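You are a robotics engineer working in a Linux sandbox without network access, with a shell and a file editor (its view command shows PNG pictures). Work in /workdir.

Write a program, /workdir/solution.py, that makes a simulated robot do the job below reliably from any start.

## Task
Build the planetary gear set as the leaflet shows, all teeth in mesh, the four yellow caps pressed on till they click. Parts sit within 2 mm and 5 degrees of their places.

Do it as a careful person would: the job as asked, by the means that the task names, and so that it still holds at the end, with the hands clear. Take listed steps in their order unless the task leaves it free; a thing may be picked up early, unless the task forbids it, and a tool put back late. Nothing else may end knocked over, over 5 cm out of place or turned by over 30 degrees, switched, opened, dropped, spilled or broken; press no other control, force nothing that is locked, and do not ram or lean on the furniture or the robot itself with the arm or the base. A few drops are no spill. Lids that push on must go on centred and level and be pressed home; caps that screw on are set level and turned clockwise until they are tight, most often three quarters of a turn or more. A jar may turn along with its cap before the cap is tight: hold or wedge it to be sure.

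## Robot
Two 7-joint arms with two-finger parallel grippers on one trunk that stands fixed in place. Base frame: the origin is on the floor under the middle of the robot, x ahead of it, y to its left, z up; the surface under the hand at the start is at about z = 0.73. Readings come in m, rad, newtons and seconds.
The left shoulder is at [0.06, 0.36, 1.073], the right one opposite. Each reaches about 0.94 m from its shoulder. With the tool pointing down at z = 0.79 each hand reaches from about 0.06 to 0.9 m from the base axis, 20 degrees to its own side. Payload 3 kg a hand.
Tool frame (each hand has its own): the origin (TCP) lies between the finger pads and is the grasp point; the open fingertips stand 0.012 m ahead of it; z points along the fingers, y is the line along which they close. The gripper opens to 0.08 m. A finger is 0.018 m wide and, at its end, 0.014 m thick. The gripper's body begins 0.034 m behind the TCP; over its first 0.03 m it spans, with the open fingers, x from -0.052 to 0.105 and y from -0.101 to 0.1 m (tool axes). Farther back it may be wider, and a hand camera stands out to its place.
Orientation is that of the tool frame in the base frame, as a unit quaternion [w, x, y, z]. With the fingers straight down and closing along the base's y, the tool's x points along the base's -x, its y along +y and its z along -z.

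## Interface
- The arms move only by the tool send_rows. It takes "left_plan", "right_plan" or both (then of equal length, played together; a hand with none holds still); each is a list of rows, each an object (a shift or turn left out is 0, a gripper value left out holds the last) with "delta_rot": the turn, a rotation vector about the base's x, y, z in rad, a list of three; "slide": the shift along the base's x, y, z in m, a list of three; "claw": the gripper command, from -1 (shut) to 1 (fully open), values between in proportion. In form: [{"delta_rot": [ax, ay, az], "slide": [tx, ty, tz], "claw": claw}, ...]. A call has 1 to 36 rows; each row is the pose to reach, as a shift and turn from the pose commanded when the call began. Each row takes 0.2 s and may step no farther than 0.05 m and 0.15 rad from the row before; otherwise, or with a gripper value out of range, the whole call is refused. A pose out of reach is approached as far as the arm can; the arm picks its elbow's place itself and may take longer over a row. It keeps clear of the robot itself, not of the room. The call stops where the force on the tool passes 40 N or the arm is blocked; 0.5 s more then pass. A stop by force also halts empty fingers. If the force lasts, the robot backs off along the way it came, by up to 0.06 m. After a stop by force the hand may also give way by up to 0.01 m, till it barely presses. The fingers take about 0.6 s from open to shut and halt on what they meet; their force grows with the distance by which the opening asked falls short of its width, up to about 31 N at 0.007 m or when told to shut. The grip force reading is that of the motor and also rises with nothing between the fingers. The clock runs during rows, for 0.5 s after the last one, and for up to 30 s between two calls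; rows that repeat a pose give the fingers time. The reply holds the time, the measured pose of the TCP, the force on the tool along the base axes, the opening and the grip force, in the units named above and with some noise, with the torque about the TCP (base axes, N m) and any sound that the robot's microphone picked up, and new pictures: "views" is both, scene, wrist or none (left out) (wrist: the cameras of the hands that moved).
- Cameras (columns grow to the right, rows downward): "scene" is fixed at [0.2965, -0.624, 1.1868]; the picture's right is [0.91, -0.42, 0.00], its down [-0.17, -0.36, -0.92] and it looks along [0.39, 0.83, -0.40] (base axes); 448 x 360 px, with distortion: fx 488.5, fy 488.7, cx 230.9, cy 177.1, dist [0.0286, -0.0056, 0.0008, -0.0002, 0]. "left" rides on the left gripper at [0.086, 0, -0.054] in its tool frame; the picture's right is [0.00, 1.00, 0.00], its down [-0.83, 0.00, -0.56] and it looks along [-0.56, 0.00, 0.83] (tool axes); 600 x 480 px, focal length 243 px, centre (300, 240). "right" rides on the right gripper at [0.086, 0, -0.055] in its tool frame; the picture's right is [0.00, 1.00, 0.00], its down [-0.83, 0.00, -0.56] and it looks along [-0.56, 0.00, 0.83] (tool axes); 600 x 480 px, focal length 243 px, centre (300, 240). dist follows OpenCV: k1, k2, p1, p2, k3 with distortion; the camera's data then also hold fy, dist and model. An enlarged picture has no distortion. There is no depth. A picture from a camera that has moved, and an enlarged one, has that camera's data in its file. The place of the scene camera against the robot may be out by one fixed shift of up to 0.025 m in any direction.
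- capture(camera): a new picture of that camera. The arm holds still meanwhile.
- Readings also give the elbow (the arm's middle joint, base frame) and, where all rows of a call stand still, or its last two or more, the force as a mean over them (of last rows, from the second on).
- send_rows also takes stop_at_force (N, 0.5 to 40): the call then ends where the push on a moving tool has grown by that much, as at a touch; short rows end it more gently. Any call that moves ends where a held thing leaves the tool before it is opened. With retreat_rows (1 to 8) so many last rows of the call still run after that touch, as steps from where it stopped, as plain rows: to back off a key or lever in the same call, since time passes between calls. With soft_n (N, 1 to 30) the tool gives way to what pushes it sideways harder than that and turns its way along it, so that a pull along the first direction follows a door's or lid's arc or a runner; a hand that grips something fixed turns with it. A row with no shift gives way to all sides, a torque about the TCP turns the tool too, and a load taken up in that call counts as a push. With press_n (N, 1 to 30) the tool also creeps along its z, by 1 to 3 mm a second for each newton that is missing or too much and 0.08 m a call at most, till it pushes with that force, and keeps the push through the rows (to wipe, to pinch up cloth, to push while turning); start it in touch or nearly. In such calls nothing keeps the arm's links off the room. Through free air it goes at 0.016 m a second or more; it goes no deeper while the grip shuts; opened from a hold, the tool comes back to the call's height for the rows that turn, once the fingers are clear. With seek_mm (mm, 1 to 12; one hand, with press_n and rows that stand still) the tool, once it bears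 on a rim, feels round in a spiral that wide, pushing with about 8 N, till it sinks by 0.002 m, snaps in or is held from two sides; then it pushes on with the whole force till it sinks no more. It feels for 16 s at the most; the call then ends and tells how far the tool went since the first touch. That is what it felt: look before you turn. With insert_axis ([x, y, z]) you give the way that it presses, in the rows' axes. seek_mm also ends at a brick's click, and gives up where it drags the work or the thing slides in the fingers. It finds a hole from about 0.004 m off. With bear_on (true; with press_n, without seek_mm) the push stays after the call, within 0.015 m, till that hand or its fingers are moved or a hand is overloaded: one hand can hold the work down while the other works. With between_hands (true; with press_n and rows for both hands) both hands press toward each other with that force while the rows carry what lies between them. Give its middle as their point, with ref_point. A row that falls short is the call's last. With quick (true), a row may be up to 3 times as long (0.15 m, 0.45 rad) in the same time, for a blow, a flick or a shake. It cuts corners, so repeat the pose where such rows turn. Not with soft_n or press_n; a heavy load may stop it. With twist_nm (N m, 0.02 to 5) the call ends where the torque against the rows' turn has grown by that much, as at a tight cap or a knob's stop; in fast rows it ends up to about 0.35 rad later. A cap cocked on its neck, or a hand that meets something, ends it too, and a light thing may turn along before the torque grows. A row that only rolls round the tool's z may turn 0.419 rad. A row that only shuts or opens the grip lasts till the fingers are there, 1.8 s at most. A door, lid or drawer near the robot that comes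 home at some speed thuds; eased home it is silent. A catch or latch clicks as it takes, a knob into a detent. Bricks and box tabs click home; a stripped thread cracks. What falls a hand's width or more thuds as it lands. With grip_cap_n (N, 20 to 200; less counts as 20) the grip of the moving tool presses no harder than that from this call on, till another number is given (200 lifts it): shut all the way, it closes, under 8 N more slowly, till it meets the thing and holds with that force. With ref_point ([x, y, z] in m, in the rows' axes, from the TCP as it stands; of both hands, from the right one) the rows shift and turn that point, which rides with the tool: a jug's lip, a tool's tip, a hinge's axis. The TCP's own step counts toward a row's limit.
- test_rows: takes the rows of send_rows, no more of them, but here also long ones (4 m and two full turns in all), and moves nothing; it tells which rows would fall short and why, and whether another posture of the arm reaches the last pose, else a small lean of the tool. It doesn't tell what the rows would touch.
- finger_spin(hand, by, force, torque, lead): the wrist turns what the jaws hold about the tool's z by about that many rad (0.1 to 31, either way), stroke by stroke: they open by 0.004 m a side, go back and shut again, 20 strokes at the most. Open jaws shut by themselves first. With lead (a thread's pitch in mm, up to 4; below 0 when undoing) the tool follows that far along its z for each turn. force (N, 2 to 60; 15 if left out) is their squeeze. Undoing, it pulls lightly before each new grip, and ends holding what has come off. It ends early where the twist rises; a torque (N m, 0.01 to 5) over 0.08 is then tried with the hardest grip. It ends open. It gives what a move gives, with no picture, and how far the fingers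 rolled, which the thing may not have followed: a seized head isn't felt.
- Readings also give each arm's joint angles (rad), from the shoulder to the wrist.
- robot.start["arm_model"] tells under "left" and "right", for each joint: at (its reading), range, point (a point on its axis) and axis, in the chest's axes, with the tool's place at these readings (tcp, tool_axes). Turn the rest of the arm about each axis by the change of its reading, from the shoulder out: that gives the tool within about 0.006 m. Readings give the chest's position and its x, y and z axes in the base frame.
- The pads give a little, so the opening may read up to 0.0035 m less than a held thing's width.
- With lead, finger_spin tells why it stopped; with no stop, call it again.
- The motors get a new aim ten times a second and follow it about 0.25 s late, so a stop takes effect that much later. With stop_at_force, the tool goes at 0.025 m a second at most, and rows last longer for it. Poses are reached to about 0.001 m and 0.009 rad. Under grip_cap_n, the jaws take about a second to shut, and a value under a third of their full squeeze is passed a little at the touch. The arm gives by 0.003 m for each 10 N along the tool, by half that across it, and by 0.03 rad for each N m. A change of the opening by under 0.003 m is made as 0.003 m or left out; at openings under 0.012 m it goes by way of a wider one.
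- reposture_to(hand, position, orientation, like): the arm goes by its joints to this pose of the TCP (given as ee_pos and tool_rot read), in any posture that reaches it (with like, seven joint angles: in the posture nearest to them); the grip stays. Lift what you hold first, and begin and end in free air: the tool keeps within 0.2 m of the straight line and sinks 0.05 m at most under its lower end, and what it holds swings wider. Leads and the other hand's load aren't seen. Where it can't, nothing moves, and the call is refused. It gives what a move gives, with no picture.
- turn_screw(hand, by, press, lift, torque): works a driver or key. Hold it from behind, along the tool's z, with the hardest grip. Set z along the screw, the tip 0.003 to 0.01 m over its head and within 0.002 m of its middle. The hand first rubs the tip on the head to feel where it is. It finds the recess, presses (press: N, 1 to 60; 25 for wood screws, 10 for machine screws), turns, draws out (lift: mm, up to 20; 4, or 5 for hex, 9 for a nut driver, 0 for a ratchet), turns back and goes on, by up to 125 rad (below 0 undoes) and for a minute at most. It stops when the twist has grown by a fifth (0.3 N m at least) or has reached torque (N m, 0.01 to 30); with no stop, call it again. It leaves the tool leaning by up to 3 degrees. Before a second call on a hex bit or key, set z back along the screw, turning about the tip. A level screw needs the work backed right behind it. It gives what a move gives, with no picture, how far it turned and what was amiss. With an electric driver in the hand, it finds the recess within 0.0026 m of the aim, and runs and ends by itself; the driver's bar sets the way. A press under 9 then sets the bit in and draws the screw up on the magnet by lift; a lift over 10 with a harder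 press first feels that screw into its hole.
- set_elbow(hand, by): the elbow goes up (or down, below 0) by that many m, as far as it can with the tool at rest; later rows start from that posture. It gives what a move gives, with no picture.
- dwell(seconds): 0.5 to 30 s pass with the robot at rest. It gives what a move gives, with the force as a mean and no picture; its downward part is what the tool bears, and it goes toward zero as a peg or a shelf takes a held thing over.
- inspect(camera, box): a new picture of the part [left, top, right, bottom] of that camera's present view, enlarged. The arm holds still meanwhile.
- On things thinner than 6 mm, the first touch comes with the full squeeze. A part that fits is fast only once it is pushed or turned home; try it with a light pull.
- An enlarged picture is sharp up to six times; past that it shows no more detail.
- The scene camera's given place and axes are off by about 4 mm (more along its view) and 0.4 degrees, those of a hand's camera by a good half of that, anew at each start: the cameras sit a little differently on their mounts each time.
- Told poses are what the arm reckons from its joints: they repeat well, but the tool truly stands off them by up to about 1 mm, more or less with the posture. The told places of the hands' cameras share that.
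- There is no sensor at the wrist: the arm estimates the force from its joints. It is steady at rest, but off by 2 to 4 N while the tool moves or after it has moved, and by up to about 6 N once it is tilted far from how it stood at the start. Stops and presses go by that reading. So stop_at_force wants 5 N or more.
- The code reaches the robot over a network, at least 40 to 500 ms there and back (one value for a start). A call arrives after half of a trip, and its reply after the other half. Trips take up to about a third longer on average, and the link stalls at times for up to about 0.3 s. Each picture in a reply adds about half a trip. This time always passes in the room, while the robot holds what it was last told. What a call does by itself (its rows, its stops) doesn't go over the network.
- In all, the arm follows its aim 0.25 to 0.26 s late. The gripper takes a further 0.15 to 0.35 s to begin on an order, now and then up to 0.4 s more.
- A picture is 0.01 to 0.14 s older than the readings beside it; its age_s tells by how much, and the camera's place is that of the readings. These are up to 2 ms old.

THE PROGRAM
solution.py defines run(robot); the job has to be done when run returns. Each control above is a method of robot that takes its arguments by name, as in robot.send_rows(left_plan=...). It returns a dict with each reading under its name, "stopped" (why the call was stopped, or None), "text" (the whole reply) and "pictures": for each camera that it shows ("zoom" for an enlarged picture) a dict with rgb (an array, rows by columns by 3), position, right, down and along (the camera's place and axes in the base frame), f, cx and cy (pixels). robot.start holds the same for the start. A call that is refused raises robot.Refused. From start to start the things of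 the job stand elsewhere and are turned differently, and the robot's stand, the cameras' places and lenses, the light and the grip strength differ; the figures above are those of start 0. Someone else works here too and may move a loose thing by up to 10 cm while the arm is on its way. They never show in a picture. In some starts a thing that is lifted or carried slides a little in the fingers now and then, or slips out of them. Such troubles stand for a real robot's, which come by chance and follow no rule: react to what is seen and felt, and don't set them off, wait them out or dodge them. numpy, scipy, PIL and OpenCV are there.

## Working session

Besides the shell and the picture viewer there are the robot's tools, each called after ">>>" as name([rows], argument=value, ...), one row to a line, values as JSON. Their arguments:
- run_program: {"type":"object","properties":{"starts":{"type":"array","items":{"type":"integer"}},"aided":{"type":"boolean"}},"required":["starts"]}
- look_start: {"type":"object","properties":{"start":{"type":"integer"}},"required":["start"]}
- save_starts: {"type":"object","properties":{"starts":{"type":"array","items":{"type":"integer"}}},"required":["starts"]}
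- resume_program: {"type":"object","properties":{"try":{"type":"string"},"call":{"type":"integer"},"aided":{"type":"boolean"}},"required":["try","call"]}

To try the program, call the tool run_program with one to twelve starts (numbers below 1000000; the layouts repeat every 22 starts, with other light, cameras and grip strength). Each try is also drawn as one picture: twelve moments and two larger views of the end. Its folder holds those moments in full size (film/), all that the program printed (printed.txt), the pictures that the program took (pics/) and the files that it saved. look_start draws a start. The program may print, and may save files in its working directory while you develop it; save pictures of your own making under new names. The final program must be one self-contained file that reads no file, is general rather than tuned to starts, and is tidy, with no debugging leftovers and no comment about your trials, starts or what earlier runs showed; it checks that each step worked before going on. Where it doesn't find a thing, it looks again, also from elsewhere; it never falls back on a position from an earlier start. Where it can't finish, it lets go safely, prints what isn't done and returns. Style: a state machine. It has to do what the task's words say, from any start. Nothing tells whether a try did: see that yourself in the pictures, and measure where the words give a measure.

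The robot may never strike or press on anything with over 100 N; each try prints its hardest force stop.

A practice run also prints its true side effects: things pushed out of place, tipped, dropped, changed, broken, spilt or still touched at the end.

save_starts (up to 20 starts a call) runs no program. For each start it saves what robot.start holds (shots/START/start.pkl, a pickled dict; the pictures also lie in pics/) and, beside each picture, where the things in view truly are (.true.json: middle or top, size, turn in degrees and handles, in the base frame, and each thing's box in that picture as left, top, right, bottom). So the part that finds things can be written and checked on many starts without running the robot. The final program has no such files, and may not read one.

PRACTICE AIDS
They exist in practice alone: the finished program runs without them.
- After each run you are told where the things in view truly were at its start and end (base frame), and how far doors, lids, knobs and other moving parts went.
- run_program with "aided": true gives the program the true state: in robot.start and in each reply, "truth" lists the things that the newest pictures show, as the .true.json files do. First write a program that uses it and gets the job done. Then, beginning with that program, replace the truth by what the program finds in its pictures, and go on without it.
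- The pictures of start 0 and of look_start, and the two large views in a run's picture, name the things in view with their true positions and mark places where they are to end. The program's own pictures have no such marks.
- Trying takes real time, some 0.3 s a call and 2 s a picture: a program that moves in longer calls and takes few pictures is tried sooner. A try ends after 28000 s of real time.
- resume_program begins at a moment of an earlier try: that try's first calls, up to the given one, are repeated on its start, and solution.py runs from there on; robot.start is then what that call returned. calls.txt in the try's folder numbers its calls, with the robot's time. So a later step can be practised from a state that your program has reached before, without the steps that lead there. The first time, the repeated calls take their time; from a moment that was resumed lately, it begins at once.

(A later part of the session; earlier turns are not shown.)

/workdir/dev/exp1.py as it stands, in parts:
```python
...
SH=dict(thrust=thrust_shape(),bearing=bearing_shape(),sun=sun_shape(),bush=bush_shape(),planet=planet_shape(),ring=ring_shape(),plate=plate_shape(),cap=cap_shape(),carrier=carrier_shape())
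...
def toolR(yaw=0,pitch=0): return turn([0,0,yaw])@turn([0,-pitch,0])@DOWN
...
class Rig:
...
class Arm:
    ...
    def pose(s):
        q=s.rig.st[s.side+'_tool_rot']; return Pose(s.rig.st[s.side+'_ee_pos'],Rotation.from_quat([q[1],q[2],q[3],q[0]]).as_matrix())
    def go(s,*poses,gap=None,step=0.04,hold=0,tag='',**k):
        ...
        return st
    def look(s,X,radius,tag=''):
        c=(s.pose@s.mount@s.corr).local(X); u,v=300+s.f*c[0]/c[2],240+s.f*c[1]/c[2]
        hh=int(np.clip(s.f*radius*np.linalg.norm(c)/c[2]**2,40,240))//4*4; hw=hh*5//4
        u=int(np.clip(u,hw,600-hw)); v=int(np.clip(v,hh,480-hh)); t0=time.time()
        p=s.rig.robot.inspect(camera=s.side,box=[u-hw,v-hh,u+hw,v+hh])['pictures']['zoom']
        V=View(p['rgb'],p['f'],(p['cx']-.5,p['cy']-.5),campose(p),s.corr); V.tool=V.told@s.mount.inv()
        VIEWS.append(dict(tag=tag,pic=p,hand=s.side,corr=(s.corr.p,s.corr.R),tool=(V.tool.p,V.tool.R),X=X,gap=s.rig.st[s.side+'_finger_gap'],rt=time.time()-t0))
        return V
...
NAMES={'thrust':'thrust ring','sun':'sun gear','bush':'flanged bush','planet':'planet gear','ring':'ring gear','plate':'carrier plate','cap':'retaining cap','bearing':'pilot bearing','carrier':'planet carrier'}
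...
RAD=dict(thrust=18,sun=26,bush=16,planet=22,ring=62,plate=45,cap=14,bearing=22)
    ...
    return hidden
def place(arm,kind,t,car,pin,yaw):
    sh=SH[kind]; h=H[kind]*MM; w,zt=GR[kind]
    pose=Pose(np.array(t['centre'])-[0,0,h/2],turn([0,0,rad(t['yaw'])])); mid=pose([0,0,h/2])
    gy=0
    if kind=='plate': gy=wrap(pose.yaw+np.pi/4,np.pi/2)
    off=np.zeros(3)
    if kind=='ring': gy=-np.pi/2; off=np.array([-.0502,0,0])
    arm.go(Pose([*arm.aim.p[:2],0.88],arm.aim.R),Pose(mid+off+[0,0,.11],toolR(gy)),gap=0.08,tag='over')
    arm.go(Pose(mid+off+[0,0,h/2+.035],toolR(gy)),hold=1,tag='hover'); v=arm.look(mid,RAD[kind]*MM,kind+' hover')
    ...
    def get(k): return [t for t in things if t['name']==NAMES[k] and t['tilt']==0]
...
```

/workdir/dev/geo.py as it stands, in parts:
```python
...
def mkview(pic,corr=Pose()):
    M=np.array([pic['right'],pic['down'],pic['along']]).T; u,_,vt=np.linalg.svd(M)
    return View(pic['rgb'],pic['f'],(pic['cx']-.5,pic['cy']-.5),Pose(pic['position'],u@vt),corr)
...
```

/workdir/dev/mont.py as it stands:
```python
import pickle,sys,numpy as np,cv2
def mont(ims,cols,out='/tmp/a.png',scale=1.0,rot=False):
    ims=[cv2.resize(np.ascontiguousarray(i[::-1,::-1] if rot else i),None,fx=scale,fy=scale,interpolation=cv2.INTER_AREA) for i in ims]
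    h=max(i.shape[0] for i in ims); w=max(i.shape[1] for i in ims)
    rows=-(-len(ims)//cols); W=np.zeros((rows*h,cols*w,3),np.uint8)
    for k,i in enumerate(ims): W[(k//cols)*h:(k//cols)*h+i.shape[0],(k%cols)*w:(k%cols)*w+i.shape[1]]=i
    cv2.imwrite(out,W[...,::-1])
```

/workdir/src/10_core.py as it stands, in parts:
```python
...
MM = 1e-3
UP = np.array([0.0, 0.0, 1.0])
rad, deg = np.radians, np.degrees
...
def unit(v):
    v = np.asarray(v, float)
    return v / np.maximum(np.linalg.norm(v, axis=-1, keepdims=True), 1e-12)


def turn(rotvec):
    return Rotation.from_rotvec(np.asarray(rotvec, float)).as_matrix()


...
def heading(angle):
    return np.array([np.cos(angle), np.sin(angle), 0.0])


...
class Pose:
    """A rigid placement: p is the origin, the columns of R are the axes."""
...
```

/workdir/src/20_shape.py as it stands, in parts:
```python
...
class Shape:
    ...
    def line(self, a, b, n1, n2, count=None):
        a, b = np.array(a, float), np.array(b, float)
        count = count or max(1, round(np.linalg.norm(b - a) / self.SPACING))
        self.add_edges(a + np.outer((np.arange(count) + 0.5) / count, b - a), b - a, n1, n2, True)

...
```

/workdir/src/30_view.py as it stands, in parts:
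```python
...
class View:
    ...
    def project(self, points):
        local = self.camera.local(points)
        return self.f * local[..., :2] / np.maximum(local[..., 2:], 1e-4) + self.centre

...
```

View /tmp/a.png

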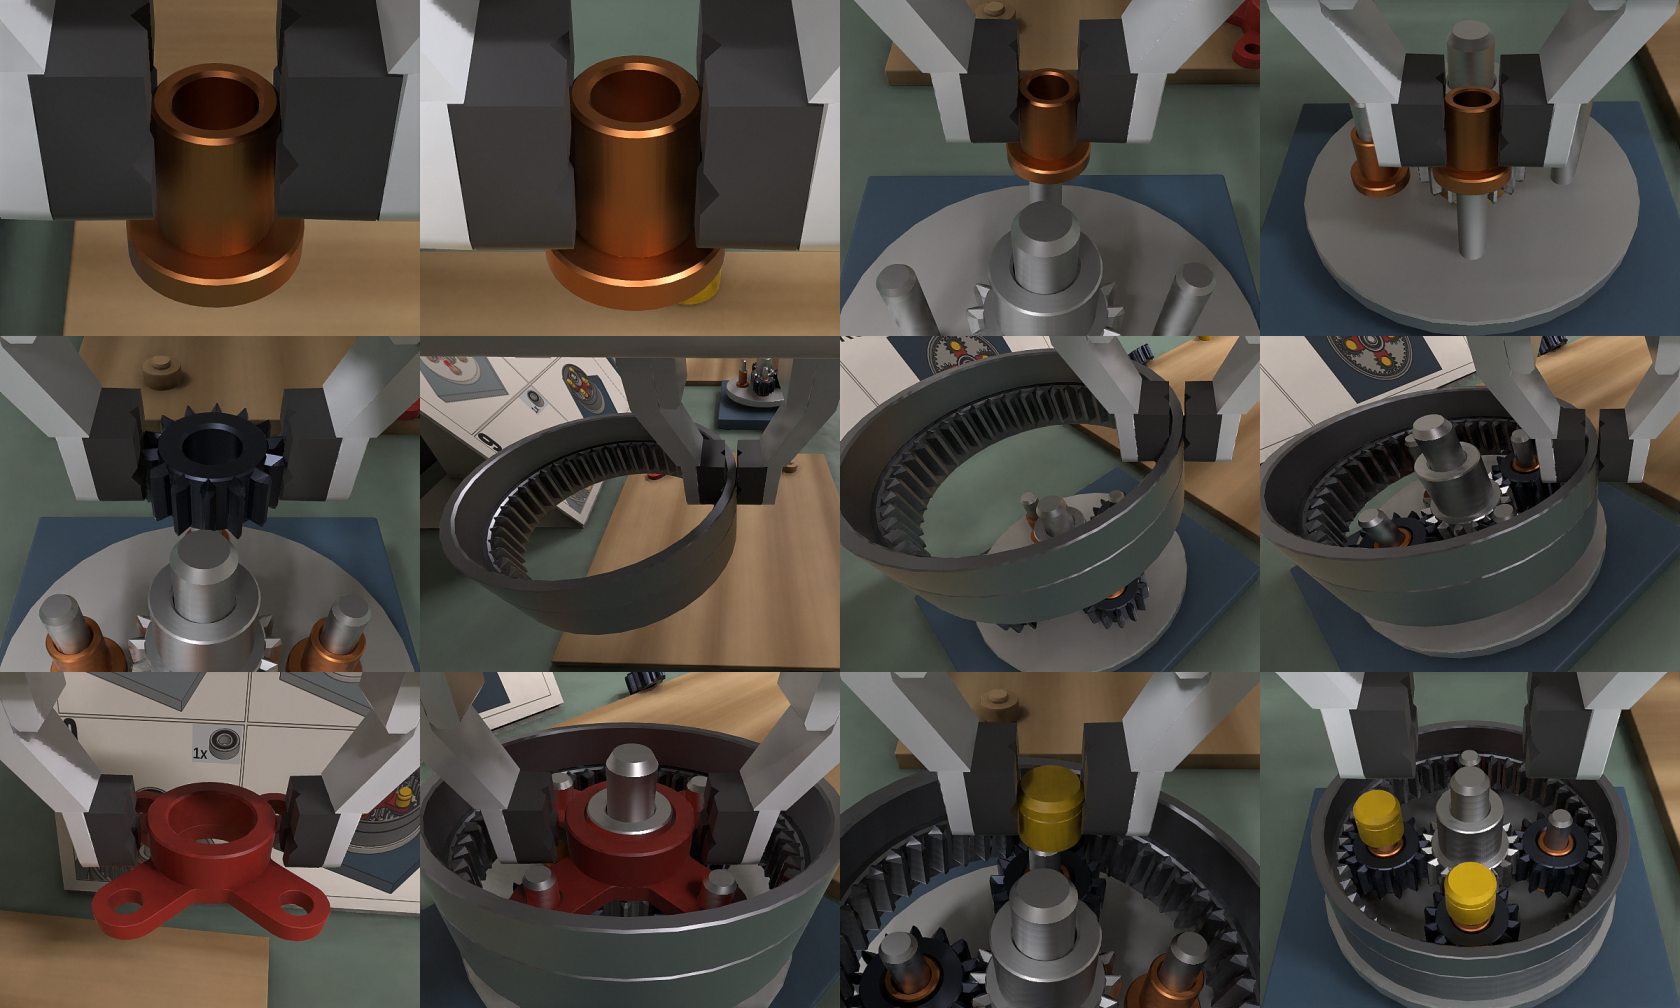

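```bash
cd /workdir; df -h . | tail -1; du -sh runs/*; python3 - <<'E'
s=open('dev/exp1.py').read()
head=s[:s.index('def place(')]
head=head.replace("VIEWS.append(dict(tag=tag,pic=p,","VIEWS.append(dict(tag=tag,call=s.rig.robot.n,pic={k:v for k,v in p.items() if k!='rgb'},")
head=head.replace("def look(s,X,radius,tag=''):","def look(s,X,radius,tag='',box=None):").replace("p=s.rig.robot.inspect(camera=s.side,box=[u-hw,v-hh,u+hw,v+hh])['pictures']['zoom']","r=s.rig.robot.inspect(camera=s.side,box=box or [u-hw,v-hh,u+hw,v+hh]); p=r['pictures']['zoom']; s.truth=r.get('truth')")
head+='''
class Count:
    def __init__(s,r): s.r=r; s.n=0; s.start=r.start; s.Refused=r.Refused
    def __getattr__(s,k):
        def f(**a): s.n+=1; return getattr(s.r,k)(**a)
        return f
'''
open('dev/exphead.py','w').write(head)
E
cat > dev/exp2.py <<'E'
SHO={'left':np.array([.06,.36]),'right':np.array([.06,-.36])}
def calib2(arm,pose):
    sh=SH['carrier']; vs=[]; d=pose.p[:2]-SHO[arm.side]; az=np.arctan2(d[1],d[0])*0.6
    for yaw,pitch in ((-.9,0),(0,-.3),(.9,0.)):
        p=pose.p+[0,0,.135]; e=p[:2]-SHO[arm.side]; lim=.77+.2*pitch
        p[:2]=SHO[arm.side]+unit(e)*min(np.linalg.norm(e),lim)
        arm.go(Pose(p,toolR(az+yaw,pitch)),tag='cal'); vs.append(arm.look(pose.p+[0,0,.04],0.075,'cal'))
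def run(robot):
    robot=Count(robot); rig=Rig(robot); L,R=Arm(rig,'left'),Arm(rig,'right')
    things={(t['name'],tuple(t['centre'])):t for t in robot.start['truth']}
    t=[t for t in things.values() if t['name']=='planet carrier'][0]; car0=Pose([*t['centre'][:2],.73],turn([0,0,rad(t['yaw'])]))
    PL,PR=Pose([.42,.5,.95],toolR()),Pose([.42,-.5,.95],toolR())
    try:
        L.go(PL)
        for arm,pts,park in ((R,[(.55,-.4),(.74,-.4),(.74,-.16),(.55,-.16)],PR),(L,[(.55,.56),(.74,.56),(.74,.32),(.55,.32),(.55,.08),(.74,.08)],PL)):
            for x,y in pts:
                arm.go(Pose([x,y,.93],toolR())); arm.look([x,y,.73],1,'survey',box=[100,0,500,320])
                for t in arm.truth or []: things[(t['name'],tuple(t['centre']))]=t
            calib2(arm,car0)
            if arm is R: arm.go(park)
        inv={v:k for k,v in NAMES.items()}
        for arm,park in ((L,PL),(R,PR)):
            todo=[t for t in things.values() if t['name']!='planet carrier' and t['name'] in inv and (t['centre'][1]>0.02)==(arm is L)]
            while todo:
                t=min(todo,key=lambda t:np.linalg.norm(t['centre']-arm.aim.p)); todo.remove(t); k=inv[t['name']]
                X=np.array(t['centre']); d=X[:2]-SHO[arm.side]; az=np.arctan2(d[1],d[0]); r=min(np.linalg.norm(d)+.02,.77)
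                p=np.array([*(SHO[arm.side]+unit(d)*r),.86]); side=heading(az+np.pi/2)*(-1 if arm is L else 1)
                for j,q in enumerate((p,p-side*.07-heading(az)*.04)):
                    arm.go(Pose(q,toolR(az))); arm.look(X+np.random.uniform(-.004,.004,3)*[1,1,0],(RAD[k]+14)*MM,k); VIEWS[-1]['truth']=t
            arm.go(park)
        if abs(car0.p[0]-.707)<.001:
            C=robot.start['pictures']['scene']['position']; p=np.array([.5,-.15,1.0]); d=unit(C-p-[0,0,.05]); z=unit(-UP+d*d[2])
            for Rm in (np.column_stack([np.cross(d,z),d,z]),np.column_stack([d,np.cross(z,d),z])):
                R.go(Pose(p,Rm),gap=.03,hold=2); pic=robot.inspect(camera='scene',box=[95,0,345,200])['pictures']['zoom']
                pickle.dump((pic,R.pose.p,R.pose.R),open('hand%d.pkl'%robot.n,'wb'))
    finally:
        pickle.dump(dict(views=VIEWS,things=list(things.values()),mount={a.side:(a.mount.p,a.mount.R) for a in (L,R)}),open('views.pkl','wb'))
E
cat src/10_core.py src/20_shape.py src/25_parts.py src/30_view.py dev/exphead.py dev/exp2.py > solution.py
```

```text
/dev/vda        252G  1.6G   80G   2% /
8.8M	runs/002_start0
39M	runs/003_start0
89M	runs/004_start16
```

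>>> run_program(starts=[0,1,5,7], aided=true)

```text
start 0: the program ran to its end; ended at 118 s after 102 calls; force stops 0; side effects: none; picture: runs/005_start0/film.png
truly, at the start (base frame, m): planet carrier middle [0.707, 0.18, 0.77], turned -84.0 degrees; thrust ring middle [0.636, 0.339, 0.749], turned -87.0 degrees; sun gear middle [0.605, 0.587, 0.75], turned 36.0 degrees; ring gear middle [0.786, 0.506, 0.754], turned 96.0 degrees; carrier plate middle [0.792, 0.345, 0.746], turned 98.0 degrees; pilot bearing middle [0.577, 0.516, 0.744], turned 129.0 degrees; flanged bush middle [0.821, 0.04, 0.748], turned 78.0 degrees; planet gear middle [0.627, 0.059, 0.746], turned -87.0 degrees; flanged bush middle [0.672, -0.07, 0.748], turned 6.0 degrees; planet gear middle [0.827, -0.017, 0.746], turned 111.0 degrees; flanged bush middle [0.576, -0.116, 0.739], turned -18.0 degrees; planet gear middle [0.811, -0.12, 0.746], turned -20.0 degrees; flanged bush middle [0.74, -0.219, 0.739], turned 175.0 degrees; planet gear middle [0.76, 0.07, 0.744], turned -171.0 degrees; retaining cap middle [0.752, -0.022, 0.745], turned 95.0 degrees; retaining cap middle [0.763, -0.149, 0.745], turned -30.0 degrees
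truly, at the end (base frame, m): planet carrier middle [0.707, 0.18, 0.77], turned -84.0 degrees; thrust ring middle [0.636, 0.339, 0.749], turned -87.0 degrees; sun gear middle [0.605, 0.587, 0.75], turned 36.0 degrees; ring gear middle [0.786, 0.506, 0.754], turned 96.0 degrees; carrier plate middle [0.792, 0.345, 0.746], turned 98.0 degrees; pilot bearing middle [0.577, 0.516, 0.744], turned 129.0 degrees; flanged bush middle [0.821, 0.04, 0.748], turned 78.0 degrees; planet gear middle [0.627, 0.059, 0.746], turned -87.0 degrees; flanged bush middle [0.672, -0.07, 0.748], turned 6.0 degrees; planet gear middle [0.827, -0.017, 0.746], turned 111.0 degrees; flanged bush middle [0.576, -0.116, 0.739], turned -18.0 degrees; planet gear middle [0.811, -0.12, 0.746], turned -20.0 degrees; flanged bush middle [0.74, -0.219, 0.739], turned 175.0 degrees; planet gear middle [0.76, 0.07, 0.744], turned -171.0 degrees; retaining cap middle [0.752, -0.022, 0.745], turned 95.0 degrees; retaining cap middle [0.763, -0.149, 0.745], turned -30.0 degrees

start 1: the program ran to its end; ended at 129 s after 98 calls; force stops 0; side effects: none; picture: runs/005_start1/film.png
truly, at the start (base frame, m): planet carrier middle [0.67, 0.085, 0.77], turned -90.0 degrees; thrust ring middle [0.641, 0.242, 0.749], turned -89.0 degrees; sun gear middle [0.715, 0.192, 0.75], turned 103.0 degrees; ring gear middle [0.81, 0.422, 0.754], turned 1.0 degrees; carrier plate middle [0.804, 0.292, 0.746], turned -100.0 degrees; pilot bearing middle [0.583, 0.393, 0.742], turned -57.0 degrees; flanged bush middle [0.822, -0.269, 0.748], turned 14.0 degrees; planet gear middle [0.579, -0.098, 0.742], turned 127.0 degrees; flanged bush middle [0.792, -0.057, 0.748], turned 2.0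 degrees; planet gear middle [0.576, -0.251, 0.742], turned -105.0 degrees; flanged bush middle [0.758, -0.226, 0.748], turned -166.0 degrees; planet gear middle [0.591, -0.028, 0.743], turned 83.0 degrees; flanged bush middle [0.827, -0.155, 0.748], turned 27.0 degrees; planet gear middle [0.723, -0.299, 0.746], turned -104.0 degrees; retaining cap middle [0.605, -0.338, 0.736], turned -59.0 degrees; retaining cap middle [0.757, -0.077, 0.745], turned -36.0 degrees
truly, at the end (base frame, m): planet carrier middle [0.67, 0.085, 0.77], turned -90.0 degrees; thrust ring middle [0.641, 0.242, 0.749], turned -89.0 degrees; sun gear middle [0.715, 0.192, 0.75], turned 103.0 degrees; ring gear middle [0.81, 0.422, 0.754], turned 1.0 degrees; carrier plate middle [0.804, 0.292, 0.746], turned -100.0 degrees; pilot bearing middle [0.583, 0.393, 0.742], turned -57.0 degrees; flanged bush middle [0.822, -0.269, 0.748], turned 14.0 degrees; planet gear middle [0.579, -0.098, 0.742], turned 127.0 degrees; flanged bush middle [0.792, -0.057, 0.748], turned 2.0 degrees; planet gear middle [0.576, -0.251, 0.742], turned -105.0 degrees; flanged bush middle [0.758, -0.226, 0.748], turned -166.0 degrees; planet gear middle [0.591, -0.028, 0.743], turned 83.0 degrees; flanged bush middle [0.827, -0.155, 0.748], turned 27.0 degrees; planet gear middle [0.723, -0.299, 0.746], turned -104.0 degrees; retaining cap middle [0.605, -0.338, 0.736], turned -59.0 degrees; retaining cap middle [0.757, -0.077, 0.745], turned -36.0 degrees

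start 5: the program ran to its end; ended at 96 s after 98 calls; force stops 2, the hardest at 40 N; side effects: none; picture: runs/005_start5/film.png
truly, at the start (base frame, m): planet carrier middle [0.62, -0.015, 0.77], turned -90.0 degrees; thrust ring middle [0.592, 0.139, 0.749], turned -90.0 degrees; sun gear middle [0.544, 0.329, 0.754], turned 75.0 degrees; ring gear middle [0.701, 0.35, 0.754], turned -74.0 degrees; carrier plate middle [0.758, 0.093, 0.744], turned -8.0 degrees; pilot bearing middle [0.529, 0.131, 0.74], turned -99.0 degrees; flanged bush middle [0.791, -0.361, 0.743], turned -86.0 degrees; planet gear middle [0.677, -0.136, 0.746], turned -104.0 degrees; flanged bush middle [0.77, -0.268, 0.748], turned 19.0 degrees; planet gear middle [0.534, -0.323, 0.744], turned 150.0 degrees; flanged bush middle [0.609, -0.112, 0.738], turned 21.0 degrees; planet gear middle [0.652, -0.351, 0.746], turned 2.0 degrees; flanged bush middle [0.692, -0.295, 0.748], turned 167.0 degrees; planet gear middle [0.664, -0.403, 0.746], turned 136.0 degrees; retaining cap middle [0.777, -0.196, 0.745], turned 25.0 degrees; retaining cap middle [0.583, -0.334, 0.745], turned -150.0 degrees
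truly, at the end (base frame, m): planet carrier middle [0.62, -0.015, 0.77], turned -90.0 degrees; thrust ring middle [0.592, 0.139, 0.749], turned -90.0 degrees; sun gear middle [0.544, 0.329, 0.754], turned 75.0 degrees; ring gear middle [0.701, 0.35, 0.754], turned -74.0 degrees; carrier plate middle [0.758, 0.093, 0.744], turned -8.0 degrees; pilot bearing middle [0.529, 0.131, 0.74], turned -99.0 degrees; flanged bush middle [0.791, -0.361, 0.743], turned -86.0 degrees; planet gear middle [0.677, -0.136, 0.746], turned -104.0 degrees; flanged bush middle [0.77, -0.268, 0.748], turned 19.0 degrees; planet gear middle [0.534, -0.323, 0.744], turned 150.0 degrees; flanged bush middle [0.609, -0.112, 0.738], turned 21.0 degrees; planet gear middle [0.652, -0.351, 0.746], turned 2.0 degrees; flanged bush middle [0.692, -0.295, 0.748], turned 167.0 degrees; planet gear middle [0.664, -0.403, 0.746], turned 136.0 degrees; retaining cap middle [0.777, -0.196, 0.745], turned 25.0 degrees; retaining cap middle [0.583, -0.334, 0.745], turned -150.0 degrees

start 7: the program ran to its end; ended at 128 s after 98 calls; force stops 0; side effects: none; picture: runs/005_start7/film.png
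truly, at the start (base frame, m): planet carrier middle [0.681, 0.068, 0.77], turned 12.0 degrees; thrust ring middle [0.591, 0.238, 0.749], turned -91.0 degrees; sun gear middle [0.527, 0.235, 0.75], turned -8.0 degrees; ring gear middle [0.743, 0.408, 0.754], turned -20.0 degrees; carrier plate middle [0.719, 0.243, 0.746], turned 142.0 degrees; pilot bearing middle [0.639, 0.444, 0.744], turned -77.0 degrees; flanged bush middle [0.779, -0.102, 0.748], turned 117.0 degrees; planet gear middle [0.786, -0.215, 0.744], turned 137.0 degrees; flanged bush middle [0.581, -0.101, 0.748], turned 14.0 degrees; planet gear middle [0.546, -0.026, 0.743], turned -144.0 degrees; flanged bush middle [0.627, -0.076, 0.748], turned 61.0 degrees; planet gear middle [0.633, -0.138, 0.746], turned -118.0 degrees; flanged bush middle [0.698, -0.318, 0.739], turned -94.0 degrees; planet gear middle [0.614, -0.254, 0.746], turned -144.0 degrees; retaining cap middle [0.716, -0.007, 0.736], turned 148.0 degrees; retaining cap middle [0.531, -0.313, 0.737], turned 159.0 degrees
truly, at the end (base frame, m): planet carrier middle [0.681, 0.068, 0.77], turned 12.0 degrees; thrust ring middle [0.591, 0.238, 0.749], turned -91.0 degrees; sun gear middle [0.527, 0.235, 0.75], turned -8.0 degrees; ring gear middle [0.743, 0.408, 0.754], turned -20.0 degrees; carrier plate middle [0.719, 0.243, 0.746], turned 142.0 degrees; pilot bearing middle [0.639, 0.444, 0.744], turned -77.0 degrees; flanged bush middle [0.779, -0.102, 0.748], turned 117.0 degrees; planet gear middle [0.786, -0.215, 0.744], turned 137.0 degrees; flanged bush middle [0.581, -0.101, 0.748], turned 14.0 degrees; planet gear middle [0.546, -0.026, 0.743], turned -144.0 degrees; flanged bush middle [0.627, -0.076, 0.748], turned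 61.0 degrees; planet gear middle [0.633, -0.138, 0.746], turned -118.0 degrees; flanged bush middle [0.698, -0.318, 0.739], turned -94.0 degrees; planet gear middle [0.614, -0.254, 0.746], turned -144.0 degrees; retaining cap middle [0.716, -0.007, 0.736], turned 148.0 degrees; retaining cap middle [0.531, -0.313, 0.737], turned 159.0 degrees
```

```bash
cd /workdir; ls -ld --time-style=full-iso runs/*; ls runs/*start0 | tail; uptime
```

```text
drwxr-xr-x 4 agent agent 4096 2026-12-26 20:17:04.789297376 +0000 runs/002_start0
drwxr-xr-x 4 agent agent 4096 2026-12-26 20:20:54.037307045 +0000 runs/003_start0
drwxr-xr-x 4 agent agent 4096 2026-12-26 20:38:31.853351662 +0000 runs/004_start16
drwxr-xr-x 4 agent agent 4096 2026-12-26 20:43:34.341364420 +0000 runs/005_start0
drwxr-xr-x 4 agent agent 4096 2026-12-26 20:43:37.325364546 +0000 runs/005_start1
drwxr-xr-x 4 agent agent 4096 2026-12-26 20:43:15.913363643 +0000 runs/005_start5
drwxr-xr-x 4 agent agent 4096 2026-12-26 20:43:38.553364598 +0000 runs/005_start7
calls.txt
film
film.png
hand100.pkl
hand102.pkl
log.txt
pics
printed.txt
solution.py
views.pkl
 20:43:40 up 35 min,  0 users,  load average: 0.06, 0.03, 0.00
```

```bash
cd /workdir; grep -n -E "stopped|reach" runs/005_start*/log.txt | cut -c1-330 | head; cd dev; cat > g3.py <<'E'
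from geo import *
ims=[]
for f,ax in (('hand100',0),('hand102',1)):
    pic,p,R=pickle.load(open(f'../runs/005_start0/{f}.pkl','rb')); v=mkview(pic); T=Pose(p,R)
    u,w=np.meshgrid(np.arange(-130,130,1/3),np.arange(-150,30,1/3))
    P=np.zeros(u.shape+(3,)); P[...,ax]=u*MM; P[...,2]=w*MM
    im=cv2.remap(v.rgb,v.project(T(P)).astype(np.float32),None,cv2.INTER_CUBIC)
    for a in range(-120,130,20): cv2.line(im,((a+130)*3,0),((a+130)*3,540),(255,0,0) if a==0 else (0,160,255),1); cv2.putText(im,str(a),((a+130)*3+2,535),0,.4,(255,255,0))
    for a in range(-140,30,20): cv2.line(im,(0,(a+150)*3),(780,(a+150)*3),(255,0,0) if a==0 else (0,160,255),1); cv2.putText(im,str(a),(0,(a+150)*3-2),0,.4,(255,255,0))
    ims.append(im)
mont(ims,2)
E
python3 g3.py
```

```text
runs/005_start5/log.txt:10: l t 19.6 rt 1.3 e [-83.4 -40.4  12.8] [-0.1  0.3  0. ] F [0.7, -2.9, 1.5] gap 0.08 0.1 stopped in row 3 (left hand): the force on the tool passed its limit at 40 N (the readings are from after the stop); the commanded pose is now the measured one ['stops so far: 1, the hardest at 40 N', 'stopped in ro
runs/005_start5/log.txt:11: l t 20.6 rt 1.0 e [-269.9  -40.2   12.5] [0.3 0.2 0.2] F [-1.8, -3.2, 1.9] gap 0.08 0.1 stopped in row 2 (left hand): the force on the tool passed its limit at 40 N (the readings are from after the stop); the commanded pose is now the measured one ['stops so far: 2, the hardest at 40 N', 'stopped in r
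```

View /tmp/a.png

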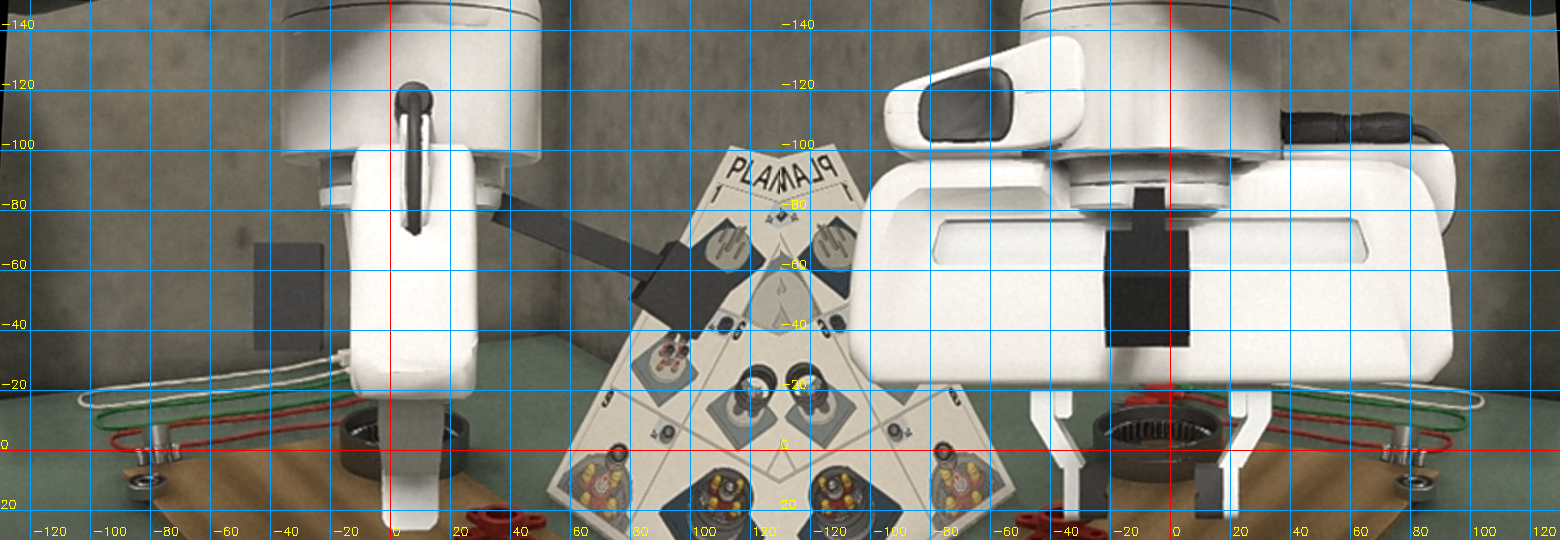

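```bash
cd /workdir; cat > dev/data.py <<'E'
import pickle,cv2,numpy as np,glob
def load(run):
    D=pickle.load(open(f'/workdir/runs/{run}/views.pkl','rb'))
    for v in D['views']:
        v['pic']['rgb']=np.ascontiguousarray(cv2.imread(f"/workdir/runs/{run}/pics/{v['call']:03d}_zoom.png")[...,::-1])
    return D
E
python3 - <<'E'
import sys; sys.path.insert(0,'/workdir/dev')
from data import *; from mont import *
ims=[]
for r,ix in (('005_start1',(2,7,9)),('005_start7',(1,8,9)),('005_start5',(0,7,8))):
    D=load(r); S=[v for v in D['views'] if v['tag']=='survey']; print(len(D['things']))
    ims+=[S[i]['pic']['rgb'] for i in ix]
mont(ims,3,rot=True,scale=.8)
E
sed -i 's/PL,PR=Pose(\[.42,.5,.95\],toolR()),Pose(\[.42,-.5,.95\],toolR())/PL,PR=Pose([.42,.38,.95],toolR()),Pose([.42,-.4,.95],toolR()); y0=np.mean([t["centre"][1] for t in things.values() if t["name"]=="thrust ring"] or [car0.p[1]+.16])-.16/; s/\[(.55,-.4),(.74,-.4),(.74,-.16),(.55,-.16)\]/[(.55,y0-.36),(.74,y0-.36),(.74,min(y0-.15,-.1)),(.55,y0-.15)]/; s/\[(.55,.56),(.74,.56),(.74,.32),(.55,.32),(.55,.08),(.74,.08)\]/[(.55,y0+.36),(.74,y0+.36),(.74,y0+.16),(.55,y0+.16),(.55,y0),(.72,max(y0,.05))]/' dev/exp2.py; cat src/10_core.py src/20_shape.py src/25_parts.py src/30_view.py dev/exphead.py dev/exp2.py > solution.py
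```

```text
[ WARN:0@0.008] global loadsave.cpp:275 findDecoder imread_('/workdir/runs/005_start1/pics/005_zoom.png'): can't open/read file: check file path/integrity
Traceback (most recent call last):
  File "<stdin>", line 5, in <module>
  File "/workdir/dev/data.py", line 5, in load
    v['pic']['rgb']=np.ascontiguousarray(cv2.imread(f"/workdir/runs/{run}/pics/{v['call']:03d}_zoom.png")[...,::-1])
                                         ~~~~~~~~~~~~~~~~~~~~~~~~~~~~~~~~~~~~~~~~~~~~~~~~~~~~~~~~~~~~~~~~^^^^^^^^^^
TypeError: 'NoneType' object is not subscriptable
```

View /tmp/a.png

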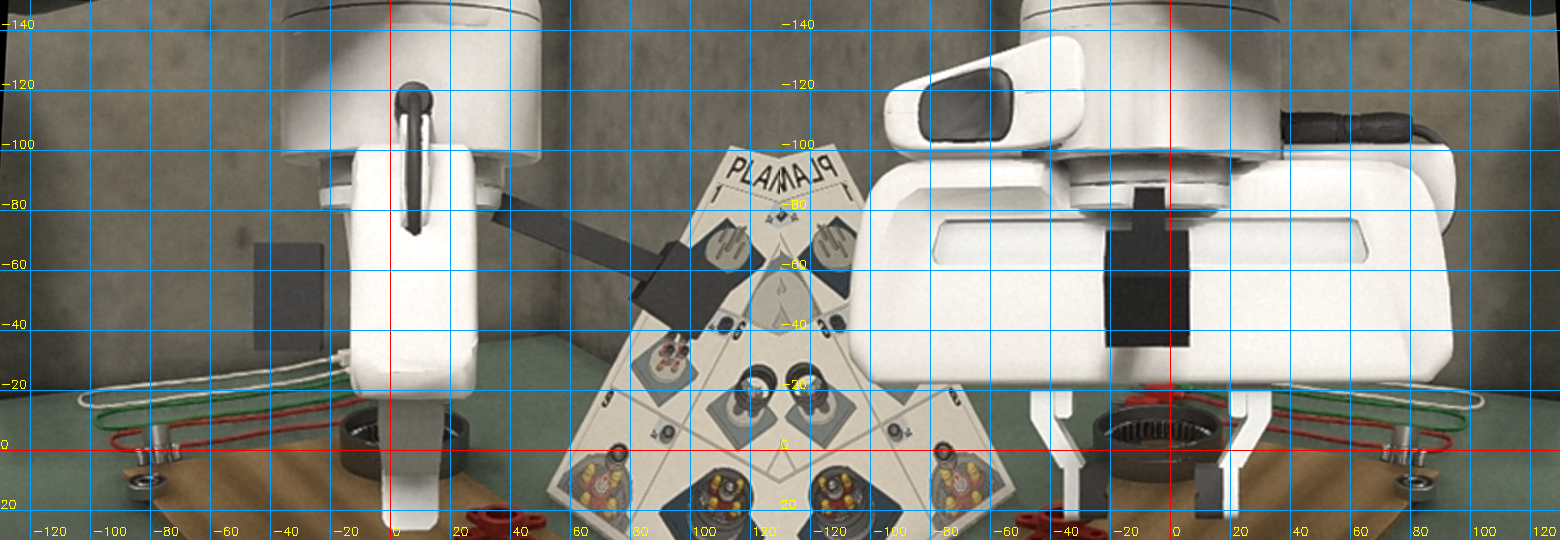

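```bash
cd /workdir; ls runs/005_start1/pics | tr '\n' ' ' | cut -c1-700; ls runs/005_start1/pics | wc -l;  ls runs/004_start16/pics | wc -l; cat runs/005_start1/calls.txt | head -8; cat runs/005_start1/printed.txt | head; ls runs/004_start16/pics | tail -4
```

```text
000_left.json 000_left.png 000_right.json 000_right.png 000_scene.json 000_scene.png 001_left.json 001_left.png 002_right.json 002_right.png 006_zoom.json 006_zoom.png 008_zoom.json 008_zoom.png 011_zoom.json 011_zoom.png 013_zoom.json 013_zoom.png 016_zoom.json 016_zoom.png 018_zoom.json 018_zoom.png 021_zoom.json 021_zoom.png 025_zoom.json 025_zoom.png 027_zoom.json 027_zoom.png 029_zoom.json 029_zoom.png 032_zoom.json 032_zoom.png 035_zoom.json 035_zoom.png 037_zoom.json 037_zoom.png 040_zoom.json 040_zoom.png 042_zoom.json 042_zoom.png 045_zoom.json 045_zoom.png 047_zoom.json 047_zoom.png 050_zoom.json 050_zoom.png 052_zoom.json 052_zoom.png 054_zoom.json 054_zoom.png 057_zoom.json 057_z
102
156
1 0.2 s capture
2 0.6 s capture
3 3.4 s send_rows
4 6.2 s send_rows
5 6.5 s inspect
6 8.4 s send_rows
7 8.8 s inspect
8 11.7 s send_rows
285_zoom.json
285_zoom.png
288_zoom.json
288_zoom.png
```

```bash
cd /workdir; cat > dev/data.py <<'E'
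import pickle,cv2,numpy as np,glob,json
def load(run):
    D=pickle.load(open(f'/workdir/runs/{run}/views.pkl','rb'))
    fs=sorted(glob.glob(f'/workdir/runs/{run}/pics/*_zoom.png'),key=lambda f:int(f.split('/')[-1].split('_')[0]))
    for v,f in zip(D['views'],fs):
        assert abs(json.load(open(f[:-3]+'json'))['position'][0]-v['pic']['position'][0])<1e-6
        v['pic']['rgb']=np.ascontiguousarray(cv2.imread(f)[...,::-1])
    return D
E
python3 - <<'E'
import sys; sys.path.insert(0,'/workdir/dev')
from data import *; from mont import *
ims=[]
for r,ix in (('005_start1',(2,7,9)),('005_start7',(1,8,9)),('005_start5',(0,7,8))):
    D=load(r); S=[v for v in D['views'] if v['tag']=='survey']; print(len(D['things']))
    ims+=[S[i]['pic']['rgb'] for i in ix]
mont(ims,3,rot=True,scale=.8)
E
```

```text
16
16
16
```

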